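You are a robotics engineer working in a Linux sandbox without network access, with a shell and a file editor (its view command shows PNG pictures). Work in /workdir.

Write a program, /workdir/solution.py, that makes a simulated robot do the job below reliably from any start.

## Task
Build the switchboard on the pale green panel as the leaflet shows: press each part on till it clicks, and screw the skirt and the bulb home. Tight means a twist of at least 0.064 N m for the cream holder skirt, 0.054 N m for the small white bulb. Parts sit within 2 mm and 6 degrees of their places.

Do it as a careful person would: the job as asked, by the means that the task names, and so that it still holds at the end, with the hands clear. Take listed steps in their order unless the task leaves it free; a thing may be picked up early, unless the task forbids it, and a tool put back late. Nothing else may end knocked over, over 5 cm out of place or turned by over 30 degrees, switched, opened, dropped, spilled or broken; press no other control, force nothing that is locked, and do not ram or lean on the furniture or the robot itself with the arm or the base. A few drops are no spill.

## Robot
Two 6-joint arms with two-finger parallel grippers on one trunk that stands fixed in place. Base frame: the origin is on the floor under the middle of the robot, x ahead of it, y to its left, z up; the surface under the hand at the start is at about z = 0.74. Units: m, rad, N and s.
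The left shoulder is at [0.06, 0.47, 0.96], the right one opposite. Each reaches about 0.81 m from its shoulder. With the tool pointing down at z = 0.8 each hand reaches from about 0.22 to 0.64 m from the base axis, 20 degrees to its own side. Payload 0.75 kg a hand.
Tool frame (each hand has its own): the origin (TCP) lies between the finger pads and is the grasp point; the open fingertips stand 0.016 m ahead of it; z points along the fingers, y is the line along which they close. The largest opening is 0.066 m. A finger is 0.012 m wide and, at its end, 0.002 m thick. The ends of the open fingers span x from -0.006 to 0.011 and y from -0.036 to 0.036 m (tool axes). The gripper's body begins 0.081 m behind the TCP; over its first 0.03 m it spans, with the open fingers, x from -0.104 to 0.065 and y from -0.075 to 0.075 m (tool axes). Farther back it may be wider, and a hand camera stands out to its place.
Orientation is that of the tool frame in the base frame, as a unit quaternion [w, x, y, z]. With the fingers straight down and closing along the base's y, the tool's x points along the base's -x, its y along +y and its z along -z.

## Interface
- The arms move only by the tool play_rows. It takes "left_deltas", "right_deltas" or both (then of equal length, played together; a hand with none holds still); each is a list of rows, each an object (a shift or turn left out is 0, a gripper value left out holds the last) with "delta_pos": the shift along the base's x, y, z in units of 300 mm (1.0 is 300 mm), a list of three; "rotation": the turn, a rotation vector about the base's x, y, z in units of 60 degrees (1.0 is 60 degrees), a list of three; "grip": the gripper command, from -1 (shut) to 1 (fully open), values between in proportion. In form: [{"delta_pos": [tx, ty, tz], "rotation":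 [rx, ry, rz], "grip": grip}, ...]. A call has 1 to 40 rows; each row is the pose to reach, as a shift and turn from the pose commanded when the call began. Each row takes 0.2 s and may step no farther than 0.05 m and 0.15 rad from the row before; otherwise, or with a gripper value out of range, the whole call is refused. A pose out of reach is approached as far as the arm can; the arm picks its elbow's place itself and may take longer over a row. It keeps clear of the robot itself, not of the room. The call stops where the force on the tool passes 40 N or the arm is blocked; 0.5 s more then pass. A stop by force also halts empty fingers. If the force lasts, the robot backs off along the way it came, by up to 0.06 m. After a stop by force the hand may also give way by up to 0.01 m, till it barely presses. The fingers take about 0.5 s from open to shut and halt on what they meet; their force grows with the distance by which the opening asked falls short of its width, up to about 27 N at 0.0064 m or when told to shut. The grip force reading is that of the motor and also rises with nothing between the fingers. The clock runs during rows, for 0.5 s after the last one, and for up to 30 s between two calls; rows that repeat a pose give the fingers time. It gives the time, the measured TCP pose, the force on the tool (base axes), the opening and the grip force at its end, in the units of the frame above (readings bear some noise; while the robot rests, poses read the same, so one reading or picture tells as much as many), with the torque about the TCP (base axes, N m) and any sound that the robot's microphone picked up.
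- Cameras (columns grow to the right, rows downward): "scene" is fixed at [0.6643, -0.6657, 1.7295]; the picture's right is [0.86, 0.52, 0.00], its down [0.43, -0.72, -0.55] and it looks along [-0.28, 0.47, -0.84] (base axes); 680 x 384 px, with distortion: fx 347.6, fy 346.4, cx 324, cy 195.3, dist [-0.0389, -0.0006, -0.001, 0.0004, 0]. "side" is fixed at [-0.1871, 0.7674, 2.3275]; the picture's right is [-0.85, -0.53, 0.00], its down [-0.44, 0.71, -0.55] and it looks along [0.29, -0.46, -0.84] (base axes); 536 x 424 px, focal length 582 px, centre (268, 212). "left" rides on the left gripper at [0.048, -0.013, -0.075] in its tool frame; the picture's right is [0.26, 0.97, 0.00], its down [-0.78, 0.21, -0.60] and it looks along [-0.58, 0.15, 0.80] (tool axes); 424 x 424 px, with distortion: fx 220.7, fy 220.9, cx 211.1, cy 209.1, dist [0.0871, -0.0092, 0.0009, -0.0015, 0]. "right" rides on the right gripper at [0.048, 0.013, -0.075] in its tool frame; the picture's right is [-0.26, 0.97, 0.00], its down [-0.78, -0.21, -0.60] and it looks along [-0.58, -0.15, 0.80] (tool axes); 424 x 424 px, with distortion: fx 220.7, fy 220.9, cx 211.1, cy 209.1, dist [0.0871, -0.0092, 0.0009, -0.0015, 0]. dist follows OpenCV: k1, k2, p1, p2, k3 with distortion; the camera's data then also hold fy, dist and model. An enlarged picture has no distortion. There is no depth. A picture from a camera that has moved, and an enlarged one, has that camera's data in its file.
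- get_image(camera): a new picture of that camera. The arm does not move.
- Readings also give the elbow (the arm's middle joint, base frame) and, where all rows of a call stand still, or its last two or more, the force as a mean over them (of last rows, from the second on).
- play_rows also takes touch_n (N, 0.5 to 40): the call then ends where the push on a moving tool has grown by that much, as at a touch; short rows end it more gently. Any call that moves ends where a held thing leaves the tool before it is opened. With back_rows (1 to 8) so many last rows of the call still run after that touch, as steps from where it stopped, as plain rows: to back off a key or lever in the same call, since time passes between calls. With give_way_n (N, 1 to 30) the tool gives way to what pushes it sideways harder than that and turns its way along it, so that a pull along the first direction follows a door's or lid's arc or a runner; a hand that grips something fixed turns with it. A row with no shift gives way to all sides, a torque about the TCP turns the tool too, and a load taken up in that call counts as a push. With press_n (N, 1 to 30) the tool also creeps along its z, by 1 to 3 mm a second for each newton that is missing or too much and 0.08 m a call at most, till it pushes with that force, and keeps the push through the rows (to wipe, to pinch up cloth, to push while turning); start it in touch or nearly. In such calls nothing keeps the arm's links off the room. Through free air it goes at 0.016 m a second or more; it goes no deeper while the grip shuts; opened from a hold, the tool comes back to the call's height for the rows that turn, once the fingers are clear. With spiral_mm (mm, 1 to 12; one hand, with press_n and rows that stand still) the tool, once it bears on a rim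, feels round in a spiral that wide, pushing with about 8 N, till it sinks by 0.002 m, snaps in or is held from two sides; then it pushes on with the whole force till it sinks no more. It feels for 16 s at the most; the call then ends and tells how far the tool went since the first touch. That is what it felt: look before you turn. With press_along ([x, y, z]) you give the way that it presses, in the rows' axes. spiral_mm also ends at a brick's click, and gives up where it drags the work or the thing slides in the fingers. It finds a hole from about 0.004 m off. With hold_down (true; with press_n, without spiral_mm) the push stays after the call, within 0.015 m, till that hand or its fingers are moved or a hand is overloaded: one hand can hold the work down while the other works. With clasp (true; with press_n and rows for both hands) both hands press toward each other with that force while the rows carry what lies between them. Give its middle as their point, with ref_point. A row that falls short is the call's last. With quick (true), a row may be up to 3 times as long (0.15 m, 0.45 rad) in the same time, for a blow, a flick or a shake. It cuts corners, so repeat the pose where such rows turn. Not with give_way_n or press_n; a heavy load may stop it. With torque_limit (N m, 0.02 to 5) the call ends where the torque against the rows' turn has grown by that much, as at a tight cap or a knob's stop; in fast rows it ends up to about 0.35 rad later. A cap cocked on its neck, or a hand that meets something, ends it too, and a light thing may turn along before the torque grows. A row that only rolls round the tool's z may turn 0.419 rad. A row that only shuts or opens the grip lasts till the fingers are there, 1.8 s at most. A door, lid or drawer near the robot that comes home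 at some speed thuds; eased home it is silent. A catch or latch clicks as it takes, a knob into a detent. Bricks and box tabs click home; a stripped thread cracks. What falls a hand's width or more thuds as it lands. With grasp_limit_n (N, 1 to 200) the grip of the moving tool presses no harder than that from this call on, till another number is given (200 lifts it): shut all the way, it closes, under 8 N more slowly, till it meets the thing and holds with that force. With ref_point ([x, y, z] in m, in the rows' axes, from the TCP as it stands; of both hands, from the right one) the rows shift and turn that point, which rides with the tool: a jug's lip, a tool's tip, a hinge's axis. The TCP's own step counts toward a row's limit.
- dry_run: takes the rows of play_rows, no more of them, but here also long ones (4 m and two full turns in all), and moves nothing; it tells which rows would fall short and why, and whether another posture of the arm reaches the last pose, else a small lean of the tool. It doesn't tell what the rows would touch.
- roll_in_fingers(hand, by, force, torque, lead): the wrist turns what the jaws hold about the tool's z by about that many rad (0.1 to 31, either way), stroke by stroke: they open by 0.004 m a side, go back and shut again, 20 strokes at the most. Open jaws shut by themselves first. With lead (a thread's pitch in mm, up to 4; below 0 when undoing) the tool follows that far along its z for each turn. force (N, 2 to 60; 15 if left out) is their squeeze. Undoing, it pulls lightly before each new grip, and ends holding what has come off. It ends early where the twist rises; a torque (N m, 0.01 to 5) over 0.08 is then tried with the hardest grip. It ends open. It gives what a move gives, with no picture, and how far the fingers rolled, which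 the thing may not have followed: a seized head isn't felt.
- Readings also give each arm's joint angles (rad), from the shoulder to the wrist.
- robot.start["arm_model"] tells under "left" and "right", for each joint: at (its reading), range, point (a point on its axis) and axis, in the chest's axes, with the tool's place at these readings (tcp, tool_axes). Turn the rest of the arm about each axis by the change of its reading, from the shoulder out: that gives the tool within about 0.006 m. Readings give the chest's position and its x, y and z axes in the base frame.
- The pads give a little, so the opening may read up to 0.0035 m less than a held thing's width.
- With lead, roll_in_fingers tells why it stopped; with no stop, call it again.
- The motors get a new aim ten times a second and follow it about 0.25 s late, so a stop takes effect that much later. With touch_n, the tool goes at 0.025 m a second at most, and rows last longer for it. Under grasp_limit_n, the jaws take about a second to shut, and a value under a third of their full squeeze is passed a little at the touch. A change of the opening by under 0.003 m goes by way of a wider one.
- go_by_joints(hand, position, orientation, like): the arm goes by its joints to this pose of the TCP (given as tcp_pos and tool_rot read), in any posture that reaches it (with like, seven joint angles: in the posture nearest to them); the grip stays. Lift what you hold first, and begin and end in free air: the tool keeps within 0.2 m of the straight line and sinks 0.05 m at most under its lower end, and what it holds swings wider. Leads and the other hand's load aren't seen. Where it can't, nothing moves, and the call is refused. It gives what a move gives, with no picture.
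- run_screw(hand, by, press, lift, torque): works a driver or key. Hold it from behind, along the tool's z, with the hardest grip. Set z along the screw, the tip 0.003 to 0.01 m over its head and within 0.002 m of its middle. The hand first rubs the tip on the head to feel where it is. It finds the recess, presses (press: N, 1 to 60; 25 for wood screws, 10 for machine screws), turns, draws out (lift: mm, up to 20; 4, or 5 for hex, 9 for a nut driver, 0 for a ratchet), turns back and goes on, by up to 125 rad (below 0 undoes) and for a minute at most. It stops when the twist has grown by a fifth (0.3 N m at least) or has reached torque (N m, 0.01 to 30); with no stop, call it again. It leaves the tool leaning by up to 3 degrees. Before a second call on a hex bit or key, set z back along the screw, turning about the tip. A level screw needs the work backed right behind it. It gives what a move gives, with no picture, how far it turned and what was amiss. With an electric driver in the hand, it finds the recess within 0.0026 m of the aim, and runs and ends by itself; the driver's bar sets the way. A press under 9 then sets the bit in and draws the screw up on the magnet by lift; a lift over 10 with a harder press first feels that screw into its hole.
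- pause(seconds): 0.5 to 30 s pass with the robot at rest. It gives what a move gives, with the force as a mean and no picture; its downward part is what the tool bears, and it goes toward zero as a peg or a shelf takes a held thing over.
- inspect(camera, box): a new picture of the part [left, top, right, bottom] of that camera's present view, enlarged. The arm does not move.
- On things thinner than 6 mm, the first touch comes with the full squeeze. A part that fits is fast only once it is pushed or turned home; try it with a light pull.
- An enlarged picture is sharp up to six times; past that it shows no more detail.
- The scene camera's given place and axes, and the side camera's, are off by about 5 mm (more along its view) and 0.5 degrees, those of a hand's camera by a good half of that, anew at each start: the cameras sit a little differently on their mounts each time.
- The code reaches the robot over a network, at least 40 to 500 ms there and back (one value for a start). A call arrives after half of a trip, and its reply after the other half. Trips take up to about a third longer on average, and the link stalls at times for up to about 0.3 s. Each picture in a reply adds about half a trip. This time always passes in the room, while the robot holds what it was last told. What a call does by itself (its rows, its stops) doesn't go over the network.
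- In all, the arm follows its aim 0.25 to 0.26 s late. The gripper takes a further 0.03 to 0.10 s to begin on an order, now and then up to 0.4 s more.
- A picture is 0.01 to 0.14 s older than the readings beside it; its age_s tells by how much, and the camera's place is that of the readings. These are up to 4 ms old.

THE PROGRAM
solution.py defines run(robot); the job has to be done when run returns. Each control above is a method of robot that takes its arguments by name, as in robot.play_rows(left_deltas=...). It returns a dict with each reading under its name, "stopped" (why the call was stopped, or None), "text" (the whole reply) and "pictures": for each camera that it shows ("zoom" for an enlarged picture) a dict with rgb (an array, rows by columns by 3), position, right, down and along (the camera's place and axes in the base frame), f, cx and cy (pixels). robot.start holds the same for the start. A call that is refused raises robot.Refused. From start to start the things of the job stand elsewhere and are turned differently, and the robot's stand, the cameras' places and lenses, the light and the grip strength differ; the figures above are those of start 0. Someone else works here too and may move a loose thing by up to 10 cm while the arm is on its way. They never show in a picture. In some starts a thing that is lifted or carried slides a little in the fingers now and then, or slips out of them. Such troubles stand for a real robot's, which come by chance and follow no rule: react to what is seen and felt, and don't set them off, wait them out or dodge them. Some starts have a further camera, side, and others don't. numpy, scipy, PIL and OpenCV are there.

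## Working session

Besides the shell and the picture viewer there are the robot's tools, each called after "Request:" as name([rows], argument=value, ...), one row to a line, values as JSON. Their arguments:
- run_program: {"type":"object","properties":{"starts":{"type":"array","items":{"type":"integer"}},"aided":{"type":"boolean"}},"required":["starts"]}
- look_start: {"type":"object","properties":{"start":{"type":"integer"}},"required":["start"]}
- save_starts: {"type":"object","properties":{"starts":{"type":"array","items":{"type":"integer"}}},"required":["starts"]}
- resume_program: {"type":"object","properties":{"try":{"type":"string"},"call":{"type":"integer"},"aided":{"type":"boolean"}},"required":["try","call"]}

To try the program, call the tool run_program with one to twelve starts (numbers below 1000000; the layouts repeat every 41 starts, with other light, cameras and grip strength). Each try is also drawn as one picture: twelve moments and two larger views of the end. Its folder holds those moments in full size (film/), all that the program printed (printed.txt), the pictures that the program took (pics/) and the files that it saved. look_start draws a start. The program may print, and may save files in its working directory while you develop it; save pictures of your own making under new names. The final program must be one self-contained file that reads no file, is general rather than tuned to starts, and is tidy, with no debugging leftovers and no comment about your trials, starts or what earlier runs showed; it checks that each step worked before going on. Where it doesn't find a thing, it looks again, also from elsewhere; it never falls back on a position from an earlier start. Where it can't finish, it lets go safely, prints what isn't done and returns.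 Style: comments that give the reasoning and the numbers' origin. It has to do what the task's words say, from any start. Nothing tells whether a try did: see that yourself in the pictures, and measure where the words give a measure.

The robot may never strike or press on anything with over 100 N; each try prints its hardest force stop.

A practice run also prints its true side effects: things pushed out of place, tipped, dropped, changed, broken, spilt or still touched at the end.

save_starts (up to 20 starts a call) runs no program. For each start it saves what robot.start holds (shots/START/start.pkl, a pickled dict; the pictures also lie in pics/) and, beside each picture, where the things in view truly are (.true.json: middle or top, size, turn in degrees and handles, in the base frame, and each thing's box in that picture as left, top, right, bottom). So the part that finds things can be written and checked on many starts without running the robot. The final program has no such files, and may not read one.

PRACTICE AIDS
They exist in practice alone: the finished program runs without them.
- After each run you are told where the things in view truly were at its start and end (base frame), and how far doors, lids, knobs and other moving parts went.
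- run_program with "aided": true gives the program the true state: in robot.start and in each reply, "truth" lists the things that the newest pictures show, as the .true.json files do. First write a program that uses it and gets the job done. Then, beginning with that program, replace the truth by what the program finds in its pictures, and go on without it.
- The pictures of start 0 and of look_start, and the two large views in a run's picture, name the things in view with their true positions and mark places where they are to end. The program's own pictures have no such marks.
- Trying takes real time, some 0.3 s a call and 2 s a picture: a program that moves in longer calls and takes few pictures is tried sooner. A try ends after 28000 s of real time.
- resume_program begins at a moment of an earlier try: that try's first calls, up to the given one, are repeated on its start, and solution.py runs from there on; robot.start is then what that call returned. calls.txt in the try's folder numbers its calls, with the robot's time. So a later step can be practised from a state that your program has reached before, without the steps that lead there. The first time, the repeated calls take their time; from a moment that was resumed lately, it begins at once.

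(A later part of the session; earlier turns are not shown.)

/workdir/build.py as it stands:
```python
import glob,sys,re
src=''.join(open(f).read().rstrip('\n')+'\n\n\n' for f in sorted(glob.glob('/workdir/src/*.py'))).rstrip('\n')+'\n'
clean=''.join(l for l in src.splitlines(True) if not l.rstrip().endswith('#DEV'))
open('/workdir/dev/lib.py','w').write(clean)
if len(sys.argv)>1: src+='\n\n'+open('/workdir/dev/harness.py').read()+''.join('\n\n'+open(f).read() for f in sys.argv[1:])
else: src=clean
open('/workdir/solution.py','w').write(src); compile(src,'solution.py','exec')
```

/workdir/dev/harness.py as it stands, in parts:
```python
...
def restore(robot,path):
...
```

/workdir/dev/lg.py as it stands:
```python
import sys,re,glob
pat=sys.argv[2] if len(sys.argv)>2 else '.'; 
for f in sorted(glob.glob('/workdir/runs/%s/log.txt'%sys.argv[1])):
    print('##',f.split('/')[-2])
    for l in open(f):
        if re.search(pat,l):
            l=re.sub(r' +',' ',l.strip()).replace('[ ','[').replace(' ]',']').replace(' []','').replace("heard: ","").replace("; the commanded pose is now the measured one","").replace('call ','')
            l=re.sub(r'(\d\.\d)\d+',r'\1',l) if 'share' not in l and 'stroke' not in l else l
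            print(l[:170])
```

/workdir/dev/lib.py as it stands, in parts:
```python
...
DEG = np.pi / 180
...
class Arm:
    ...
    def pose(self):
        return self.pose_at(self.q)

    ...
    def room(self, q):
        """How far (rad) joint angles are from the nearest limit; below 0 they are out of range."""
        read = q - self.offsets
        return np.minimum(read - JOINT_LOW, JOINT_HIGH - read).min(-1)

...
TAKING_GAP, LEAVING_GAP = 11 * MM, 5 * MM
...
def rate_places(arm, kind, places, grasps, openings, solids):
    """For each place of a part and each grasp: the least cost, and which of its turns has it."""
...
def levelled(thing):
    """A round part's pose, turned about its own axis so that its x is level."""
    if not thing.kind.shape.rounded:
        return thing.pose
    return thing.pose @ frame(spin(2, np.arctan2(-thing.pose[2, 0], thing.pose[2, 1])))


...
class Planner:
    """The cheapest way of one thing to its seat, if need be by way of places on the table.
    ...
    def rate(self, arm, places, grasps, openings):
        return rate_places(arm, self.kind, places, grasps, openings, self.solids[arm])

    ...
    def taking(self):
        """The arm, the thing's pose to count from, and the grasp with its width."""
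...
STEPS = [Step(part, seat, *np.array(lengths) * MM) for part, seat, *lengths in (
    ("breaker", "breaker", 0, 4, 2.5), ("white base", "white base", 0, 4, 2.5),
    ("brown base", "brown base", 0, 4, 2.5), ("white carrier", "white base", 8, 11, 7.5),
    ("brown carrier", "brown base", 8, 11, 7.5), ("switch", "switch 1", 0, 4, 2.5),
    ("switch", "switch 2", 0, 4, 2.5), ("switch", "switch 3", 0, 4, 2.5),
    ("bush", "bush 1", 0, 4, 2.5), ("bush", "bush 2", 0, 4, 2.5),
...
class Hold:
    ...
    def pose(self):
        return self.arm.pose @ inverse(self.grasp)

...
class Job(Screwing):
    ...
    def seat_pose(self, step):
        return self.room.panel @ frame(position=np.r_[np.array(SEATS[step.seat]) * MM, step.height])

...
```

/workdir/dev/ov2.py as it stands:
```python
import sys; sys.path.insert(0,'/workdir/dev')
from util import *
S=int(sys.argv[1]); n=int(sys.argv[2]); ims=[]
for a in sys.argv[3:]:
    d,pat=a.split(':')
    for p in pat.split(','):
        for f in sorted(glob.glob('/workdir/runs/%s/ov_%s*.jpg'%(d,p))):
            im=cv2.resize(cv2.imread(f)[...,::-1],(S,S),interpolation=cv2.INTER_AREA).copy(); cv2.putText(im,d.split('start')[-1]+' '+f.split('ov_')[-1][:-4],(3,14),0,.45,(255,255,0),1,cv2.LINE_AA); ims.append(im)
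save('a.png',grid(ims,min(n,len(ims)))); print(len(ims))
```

View /workdir/view/a.png

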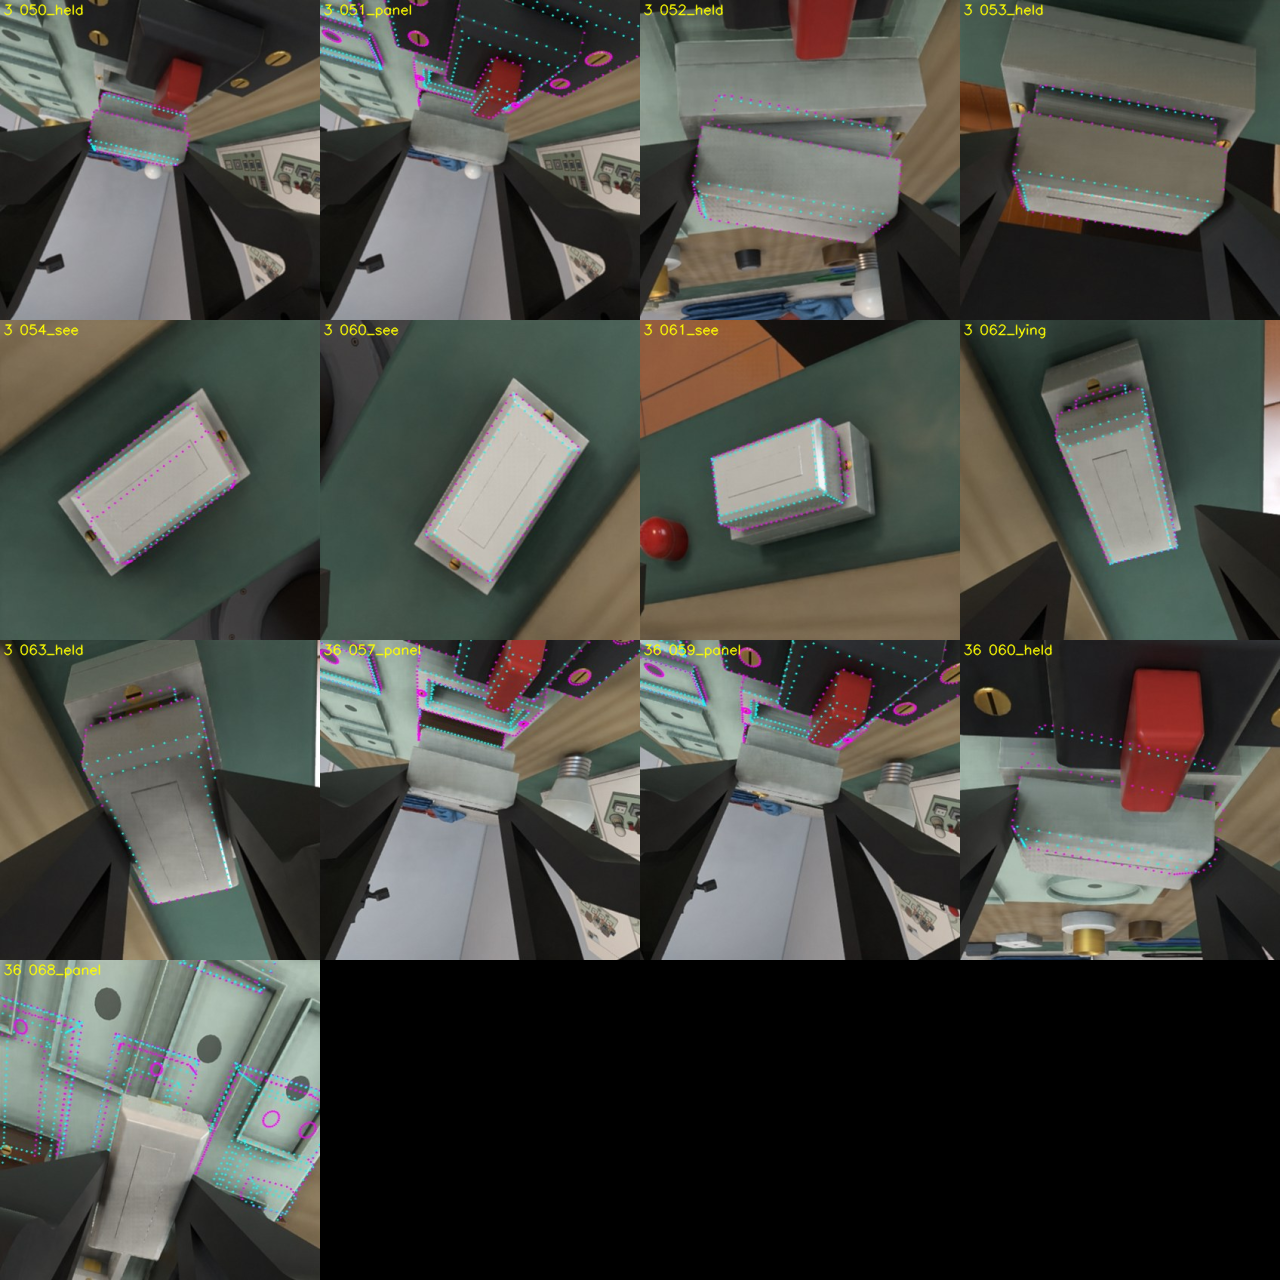

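```bash
cd /workdir && for r in 021_start20 021_start3; do python3 dev/lg.py $r '.' | sed -n "/brown carrier.,/,/switch 1/p" | grep -E "plan|mouth|in[0-9]|F[0-9]|!!|relaxed" | cut -c1-100; done; python3 dev/lg.py 021_start20 '.' | sed -n "/white carrier.,/,/brown carrier.,/p" | grep -E "plan|mouth|in[0-9]|F[0-9]|!!|relaxed" | cut -c1-100; python3 dev/lg.py '020*' 'TEST|popped' | cut -c1-100;  python3 dev/lg.py 021_start3 '.' | sed -n "/'skirt'/,/MEND/p;/'lens'/,/seated/p" | grep -E "mouth|in[0-9]|!!|on " | cut -c1-100; sed -n '250,256p' runs/021_start3/calls.txt | cut -c1-200
```

```text
plan left total 8.9 take 0.2 pinch [0. 0. 15.5] lean in part 23 -1.0 w 44
plan right total 0.5 take 0.0 pinch [0. 0. 22.] lean in part 0 0.0 w 23
mouth [-0.3 -0.1 11.8] [0.0 0.0 0.0] [-10.1 -5.3 3.7] 22.0
in0 [1.0 0. 8.8] [0.0 -0.1 0.0] [-4.1 -3.2 5.9] 22.0
in0 [1.2 0.0 8.5] [0.0 -0.1 0.0] [1.3 -0.5 7.2] 22.0
in1 [1.3 0.0 7.7] [0.1 -0.2 0.0] [0.6 -0.7 8.5] 22.0
in1 [1.3 0.0 7.4] [0.1 -0.2 0.0] [2.6 0.7 9.1] 22.0
F4 [-0.1 0. -0.2] [-6.7 -6. 8.1]
F8 [-1.1 -0.0 -2.0] [-2.3 -2.4 8.6]
F12 [-1.4 -0. -3.8] [8.4 4.2 13.7]
!! 327 fetch>press_on>press ['snap']
F16 [-1.7 -0.1 -7.1] [10.5 6.4 14.2]
relaxed [-0.5 0.0 0.3] [0.3 -0.4 -0.1] [18.9 11.9 -0.3] 22.0
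plan left total 7.9 take 0.1 pinch [0. 0. 15.5] lean in part 15 1.0 w 23
plan right total 0.5 take 0.0 pinch [0. 0. 22.] lean in part 0 0.0 w 23
mouth [-0.4 -0.2 14.2] [-0.1 0.3 0.0] [-1.5 -2.2 3.6] 21.8
in0 [-1.5 -0.1 10.1] [-0.2 0.5 0.1] [-6.7 -5.8 3.4] 21.8
in0 [-0.3 -0.1 8.7] [-0.1 0.3 0.1] [-1.1 0. 6.3] 21.8
in0 [-0.0 -0.0 8.2] [-0.1 0.2 -0.0] [4.2 3.3 6.8] 21.8
in1 [0.1 -0.1 7.6] [-0.2 0.2 -0.1] [-0.3 -1.1 8.] 21.8
in2 [0.6 -0.3 6.0] [-0.1 0.0 -0.0] [1.2 0.4 9.] 21.8
F4 [-0.2 -0. -0.4] [-6.3 -5.5 5.7]
F8 [-0.3 0.1 -1.5] [9. 8. 10.7]
F12 [-0.9 0.1 -3.6] [8.9 7.1 11.9]
!! 389 fetch>press_on>press ['snap']
F16 [-1.1 0. -5.9] [5.4 3.9 13.4]
relaxed [-0.5 -0.3 0.2] [-0.2 0.1 -0.0] [-2.5 -3.5 -0.1] 21.8
plan left total 11.4 take 1.1 pinch [0. 0. 18.7] lean in part 52 -1.0 w 44
plan right total 0.5 take 0.0 pinch [0. 0. 22.] lean in part 0 0.0 w 23
mouth [-0.0 -0.2 15.4] [0.1 0.0 0.0] [-3.9 -2.3 3.8] 21.6
in0 [0.3 -0.1 13.2] [0.0 0.1 0.0] [-2.9 -3. 3.9] 21.6
in0 [-0.1 -0.7 10.9] [0.2 -0.0 0.0] [-7.7 -6.8 3.9] 21.6
in0 [0.5 0.3 9.7] [-0.0 0.1 0.0] [1.6 0.6 4.8] 21.6
in0 [0.5 1.4 8.0] [-0.2 0.1 0.0] [1.4 1.6 5.2] 21.6
in0 [0.4 1.4 7.8] [-0.2 0.1 0.0] [-12.6 -9.4 4.4] 21.6
in1 [0.4 1.4 7.7] [-0.2 0.1 -0.0] [-9.4 -6.3 5.6] 21.6
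in2 [0.5 1.5 7.4] [-0.2 0.1 -0.0] [-7.9 -5.1 7.6] 21.6
F4 [-0.1 -0. -0.9] [2.8 1.6 7.]
F8 [-0.6 -0.2 -2.4] [-8.7 -7.3 9.4]
F12 [-0.8 -0.1 -5.3] [5.8 4.2 11.9]
!! 274 fetch>press_on>press ['snap']
F16 [-0.6 -0.2 -7.5] [12.5 9.4 17.5]
relaxed [-0.5 1.5 0.2] [-0.2 0.0 -0.2] [-11.1 -9.7 -5.] 21.6
## 020_start12
TEST cover pull ('p', '20', 't')
popped k3 [0.1 0.2 1.4] [-0.1 -0.1 0.1] [3.4 3.6 -6.4] 43.1 ['pop']
TEST bush pull ('p', 'o', 't')
popped k12 [1.1 -1.7 10.2] [-0.2 -0.3 0.1] [-7. 9.5 -12.5] 12.7
TEST holder twist ('p', '3', '6', '12', '20', 't')
popped k12 [-0.2 0.5 0.1] [0.9 0.5 -3.0] [-0.1 2.2 -2.] 30.5
## 020_start16
TEST cover pull ('p', '3', '6', '12', '20', 't')
popped k12 [10.6 9.1 25.0] [1.9 -2.5 -0.0] [-0.1 -0.7 -7.7] 43.1
## 020_start3
TEST cover pull ('t',)
popped k12 [1.0 0.4 5.8] [0.3 -0.3 0.1] [-6.4 -4. -16.4] 43.3
## 020_start6
TEST cover pull ('p', 'o', 't')
popped k2 [-0.2 0.1 1.8] [0.1 0.2 0.1] [-3.4 -2.7 -7.5] 43.1 ['pop']
mouth [-0.5 -0.1 10.9] [-0.3 -0.9 0.1] [-5.6 -2. -0.1] 17.0
in0 [1.4 0.7 7.8] [0.0 -0.2 0.1] [0.4 -0.7 4.9] 17.0
in0 [0.6 0.2 5.1] [-0.0 -0.5 0.2] [-2.3 -2.9 6.4] 17.0
!! 672 fetch>press_on>slide_in>steer ['pop']
in0 [1.2 0.4 4.6] [0.0 -0.3 0.1] [1.5 -0.6 5.2] 17.0 ['pop']
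in1 [0.2 1.1 1.6] [-0.2 -0.1 0.2] [2.1 2.3 5.5] 17.0
mouth [-0.1 0.3 24.9] [0.1 0.4 0.1] [-13. -10. -1.1] 43.4
in0 [-0.5 -0.3 22.0] [0.0 0.4 -0.2] [1.7 0.9 5.3] 43.4
in0 [-0.2 -0.2 19.3] [0.0 0.4 -0.2] [2.4 0.1 5.8] 43.4
in0 [-0.2 0.1 16.7] [0.0 0.4 -0.2] [2. 1.1 5.2] 43.4
in0 [0.1 0.0 14.5] [0.0 0.4 -0.2] [2.6 2. 5.7] 43.4
in0 [-0.4 -0.1 11.2] [0.0 0.5 -0.0] [-1.1 -1.3 4.8] 43.4
in0 [-0.5 -0.3 8.7] [0.0 0.5 -0.0] [3.7 1.8 4.4] 43.4
!! 782 fetch>set_on>slide_in>steer ['pop']
in0 [-0.7 -0.6 6.1] [-0.0 0.5 -0.0] [2.4 1.2 5.1] 43.4 ['pop']
on [-0.6 -0.5 5.9] [-0.0 0.4 -0.0] [-7.1 -5.2 9.3] 43.4
250 428.7 s play_rows
251 429.6 s play_rows
252 430.4 s play_rows
253 431.3 s play_rows
254 432.1 s play_rows
255 433.1 s play_rows
256 434.2 s play_rows
```

```bash
cd /workdir && python3 dev/lg.py 021_start3 '.' | sed -n "/'bulb'/,/strokes/p" | grep -vE "_see |_panel" | cut -c1-130 | head -60; cat > dev/why.py <<'E'
import sys,os; sys.path.insert(0,'/workdir/dev'); os.chdir('/tmp')
exec(open('/workdir/dev/lib.py').read()); exec(open('/workdir/dev/harness.py').read())
def log(*a): print(*a)
def load(p): return restore(None,'/workdir/runs/'+p)
E
cat > /tmp/t.py <<'E'
exec(open('/workdir/dev/why.py').read())
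for p,k in (('021_start2/state_00.pkl',0),('021_start6/state_00.pkl',0),('021_start20/state_11.pkl',11)):
    job=load(p); st=STEPS[k]; t=[t for t in job.room.things if t.name==st.part][0]; print(p,t.middle,t.pose[2,2],job.room.leaflet_doubt,[ (u.name,np.round(np.linalg.norm(u.middle-t.middle),3)) for u in job.room.things if 0<np.linalg.norm(u.middle-t.middle)<.09])
    P=Planner(job.arms,job.room,t,job.seat_pose(st),job.rng); G=P.grasps
    for a in job.arms:
        c=P.rate(a,levelled(t)[None],G.poses,G.widths+TAKING_GAP)[0][0]; s=P.rate(a,P.seat[None],G.poses,G.widths+LEAVING_GAP)[0][0]
        c0=rate_places(a,t.kind,levelled(t)[None],G.poses,G.widths+TAKING_GAP,[])[0][0]
        print(a.name,a.offsets/DEG,len(c),'take',np.isfinite(c).sum(),c.min(),'free',np.isfinite(c0).sum(),'seat',np.isfinite(s).sum(),s.min())
E
python3 build.py && python3 /tmp/t.py
```

```text
===== ('bulb', 'holder')
282_see
plan right total 0.0 take 0.0 pinch [0. 0. 50.5] lean in part 0 0.0 w 45
283_lying share 0.92 [-0.69 0.14 0.59]
at [0.0 -0.2 0.0] [-5.6 0.1 4.3]
284_held share 0.82 w 42.6 [-1.5 0.04 0.11] [0.26 -4. 0.1]
285_held share 0.76 w 42.6 [0.02 -0.01 -0.1] [-0.02 -0.1 0.01]
near [0.8 -0.0 28.0] [0.3 0.5 0.2] [3.5 1.7 5.6] 42.6
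287_held share 0.75 w 42.6 [0.02 -0. 0.02] [0. 0.07 0.1]
step [-0.5 -1. 24.4] [-0.2 1.1 0.0] [-3.9 -3.1 3.9] 42.6
step [-0.6 0.0 21.7] [-0.2 1.2 -0.0] [-1.9 -1.6 4.2] 42.6
mouth [0.4 0.0 23.3] [-0.3 1.0 0.0] [-9.8 -6.4 -1.6] 42.6
in0 [0.8 0.7 20.6] [-0.1 0.8 0.0] [4. 3.1 4.6] 42.6
in0 [1.5 0.8 19.3] [-0.1 0.5 -0.1] [2.5 2.4 5.6] 42.6
in0 [1.5 0.9 18.6] [-0.1 0.5 0.0] [2. 2.4 5.2] 42.6
in0 [0.8 0.5 16.5] [-0.0 0.8 -0.0] [0.1 0.1 4.1] 42.6
in0 [1.6 0.9 16.0] [-0.1 0.6 -0.0] [2.1 1.3 4.9] 42.6
in1 [1.8 0.9 14.4] [-0.0 0.4 -0.0] [2.3 2.7 5.1] 42.6
in1 [1.8 1.0 11.8] [-0.0 0.4 -0.0] [3. 1.4 4.6] 42.6
in1 [1.9 1.1 11.6] [-0.0 0.4 -0.0] [4.4 2.4 9.8] 42.6
in2 [2.3 1.2 11.5] [-0.0 0.3 -0.0] [4.7 3. 13.2] 42.6
TROUBLE the bulb does not go down onto its thread fetch>set_on
289_held share 0.75 w 42.6 [-0.05 0. 0.08] [0.01 -0.04 -0.03]
TROUBLE no free way for the hand fetch>set_on>line_up>bring>travel>find_way
290_held share 0.79 w 42.6 [0. -0. 0.01] [0.01 0.08 0.03]
291_held share 0.73 w 42.6 [-0.01 0.01 -0.09] [0.02 -0.37 0.06]
near [0.4 0.6 28.5] [0.4 -0.1 0.0] [2.1 1.4 6.3] 42.6
293_held share 0.73 w 42.6 [0.06 0. 0.03] [-0.03 0.32 0.01]
step [0.3 1.0 23.9] [-0.0 0.2 0.0] [3.5 0.8 6.3] 42.6
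step [-0.1 -0.2 21.0] [-0.0 0.2 0.0] [3. 2.6 4.3] 42.6
mouth [-0.1 -0.2 21.0] [-0.0 0.2 0.0] [3. 2.6 4.3] 42.6
in0 [0.0 -0.2 18.3] [-0.0 0.2 -0.0] [3.6 2.6 5.5] 42.4
in0 [0.6 -0.1 16.8] [-0.0 0.0 -0.0] [4.4 0.7 6.8] 42.4
in0 [1.0 0.0 16.5] [-0.1 -0.1 -0.1] [2.2 0.6 7.3] 42.4
in1 [1.7 0.1 15.1] [-0.1 -0.2 -0.1] [-0.8 -1.3 6.6] 42.4
in1 [1.8 0.2 14.6] [-0.1 -0.2 -0.1] [4.8 1.7 7.6] 42.4
!! 1056 fetch>set_on>slide_in>steer ['pop']
in2 [1.2 0.2 10.4] [-0.1 0.0 -0.0] [-0.8 -0.6 7.1] 42.4 ['pop']
on [1.1 0.2 10.1] [-0.1 0.0 -0.0] [2.1 1.8 8.2] 42.4
MEND 1 holder
296_seated share 0.47 [-0.46 -0.2 0.09] [-0.11 0.99 -0.]
at [-0.5 0.2 -3.6] [-1.3 0.7 12.6]
TROUBLE the fingers miss the holder in its seat secure>mend>press_again
297_again share 0.54 [0.51 -0.17 0.06]
298_see
299_see
MEND 1 holder
301_seated share 0.51 [-0.58 0.23 0.44] [0.32 1.36 -0.18]
at [-1.2 -0.4 -0.8] [-5.1 -0.6 -3.8]
F4 [0.0 -0.3 -0.9] [9.9 5.4 9.6]
F8 [0.0 0.2 -1.1] [8.6 8.1 17.3]
F12 [-0.1 0.8 -0.5] [13.3 13. 23.4]
F16 [-0.5 1.2 -0.3] [10.1 16.7 28.8]
MEND 1 holder
303_seated share 0.51 [-0.44 -0.31 -0.18] [-0.7 0.82 -0.09]
at [0.2 0.1 0.1] [3.5 1.4 3.1]
F4 [0.1 -0.0 -0.3] [6.4 3.5 11.3]
F8 [0.0 -0.0 -0.6] [0.1 6.7 16.5]
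F12 [0.2 -0.0 -1.2] [15. 13.3 18.9]
F16 [0.5 -0.4 -2.6] [0. 13.9 28.5]
021_start2/state_00.pkl [0.56 0.11 0.77] 0.9999998722743172 [0. 0. 0.] []
right [-0.63  0.14 -0.05  0.53  0.74 -0.06] 432 take 0 inf free 0 seat 43 0.8142364937217943
left [-1.95 -0.72 -0.27  4.3  -1.12  2.09] 432 take 0 inf free 0 seat 5 3.325779813526595
021_start6/state_00.pkl [0.62 0.34 0.77] 0.9884329777667776 [0. 0. 0.] []
right [-0.42 -0.34  0.31 -1.45  1.81 -1.05] 432 take 0 inf free 0 seat 0 inf
left [-1.01 -0.27 -0.2   1.18 -1.47  1.46] 432 take 8 2.5402652045871292 free 17 seat 89 2.0954994159332833e-07
021_start20/state_11.pkl [0.62 0.02 0.75] -0.0008368744574937341 [0. 0. 0.] []
right [ 0.82 -0.46  0.33 -2.29 -1.56 -1.69] 144 take 0 inf free 0 seat 17 1.8213707502156277e-06
left [ 0.6   0.12  0.18 -1.52 -0.73 -0.1 ] 144 take 0 inf free 15 seat 0 inf
```

```bash
cd /workdir && python3 dev/lg.py 021_start6 'see|TROUBLE' | head -5 | cut -c1-200; cat > /tmp/t.py <<'E'
exec(open('/workdir/dev/why.py').read())
job=load('021_start6/state_00.pkl'); st=STEPS[0]; t=[t for t in job.room.things if t.name==st.part][0]
d,ps=pickle.load(open('/workdir/runs/021_start6/v_002_see.pkl','rb')); print(t.pose,ps[0],sep='\n'); 
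for pose in (t.pose,ps[0]):
    t.pose=pose
    P=Planner(job.arms,job.room,t,job.seat_pose(st),job.rng); G=P.grasps; a=job.arms[1]
    c=P.rate(a,levelled(t)[None],G.poses,G.widths+TAKING_GAP)[0][0]; print(np.isfinite(c).sum())
    try: print(P.taking()[2])
    except Trouble as e: print(e)
    print(P.to_go.min() if len(P.to_go) else None)
E
python3 /tmp/t.py; python3 dev/ov2.py 400 3 021_start6:002,003 021_start20:$(ls runs/021_start20/ov_*see* | tail -3 | head -1 | sed 's/.*ov_//;s/_.*//')
```

```text
## 021_start6
002_see breaker 7 q0.3 (622 338)
003_see
TROUBLE no grasp takes the breaker to its seat fetch>taking>taking
005_see breaker 19 q0.5 (620 338); white base 180 q0.6 (515 354)
[[ 0.38 -0.92  0.12  0.62]
 [ 0.92  0.39  0.1   0.33]
 [-0.13  0.07  0.99  0.75]
 [ 0.    0.    0.    1.  ]]
[[ 0.38 -0.92  0.12  0.62]
 [ 0.92  0.39  0.03  0.34]
 [-0.07  0.1   0.99  0.74]
 [ 0.    0.    0.    1.  ]]
8
[[-0.79  0.    0.61 -0.  ]
 [ 0.    1.    0.    0.  ]
 [-0.61  0.   -0.79  0.02]
 [ 0.    0.    0.    1.  ]]
None
0
no grasp takes the breaker to its seat
7.687500216610773
3
```

View /workdir/view/a.png

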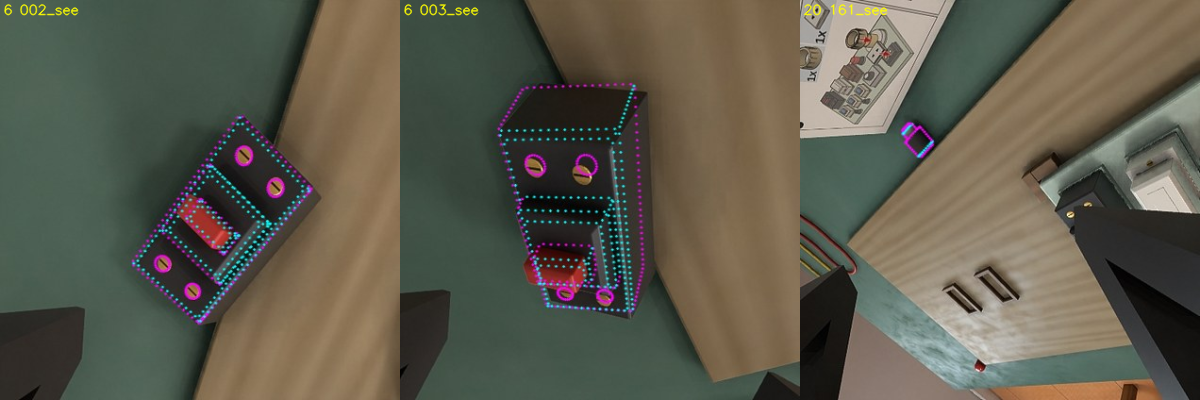

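```bash
cd /workdir && wc -l src/*.py dev/*.py && cat build.py
```

```text
   119 src/a_geometry.py
   280 src/b_arm.py
   100 src/c_panel.py
   159 src/d_shapes.py
   108 src/d_table.py
   167 src/e_room.py
   204 src/f_find.py
    90 src/f_fit.py
   210 src/g_plan.py
   182 src/h_work.py
   158 src/i_sight.py
   230 src/j_hands.py
    96 src/k_screw.py
   118 src/l_job.py
    74 dev/ba0.py
     1 dev/cfg.py
    25 dev/col0.py
    19 dev/det0.py
    28 dev/dims.py
    16 dev/feas0.py
    10 dev/fine0.py
    21 dev/fine1.py
    20 dev/fine2.py
    20 dev/fine3.py
    52 dev/fit0.py
    48 dev/fit1.py
    33 dev/fit2.py
    64 dev/fit3.py
    29 dev/fit4.py
    17 dev/fit5.py
    15 dev/fit6.py
    24 dev/grip0.py
    55 dev/harness.py
    83 dev/kin0.py
    27 dev/lag0.py
     8 dev/leaf0.py
    11 dev/leaf1.py
     9 dev/lg.py
  2216 dev/lib.py
    37 dev/m_cal.py
    49 dev/m_data.py
    15 dev/m_fine.py
    16 dev/m_fine2.py
    39 dev/m_ins.py
    12 dev/m_job.py
    54 dev/m_latch.py
    46 dev/m_latch2.py
    21 dev/m_probe.py
    24 dev/m_pull.py
    31 dev/m_screw.py
    22 dev/m_screw2.py
    17 dev/m_stiff.py
    17 dev/mosaic.py
     7 dev/ov.py
     9 dev/ov2.py
    31 dev/panels.py
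    21 dev/shapes0.py
    10 dev/show9.py
    32 dev/util.py
     4 dev/why.py
  5660 total
import glob,sys,re
src=''.join(open(f).read().rstrip('\n')+'\n\n\n' for f in sorted(glob.glob('/workdir/src/*.py'))).rstrip('\n')+'\n'
clean=''.join(l for l in src.splitlines(True) if not l.rstrip().endswith('#DEV'))
open('/workdir/dev/lib.py','w').write(clean)
if len(sys.argv)>1: src+='\n\n'+open('/workdir/dev/harness.py').read()+''.join('\n\n'+open(f).read() for f in sys.argv[1:])
else: src=clean
open('/workdir/solution.py','w').write(src); compile(src,'solution.py','exec')
```

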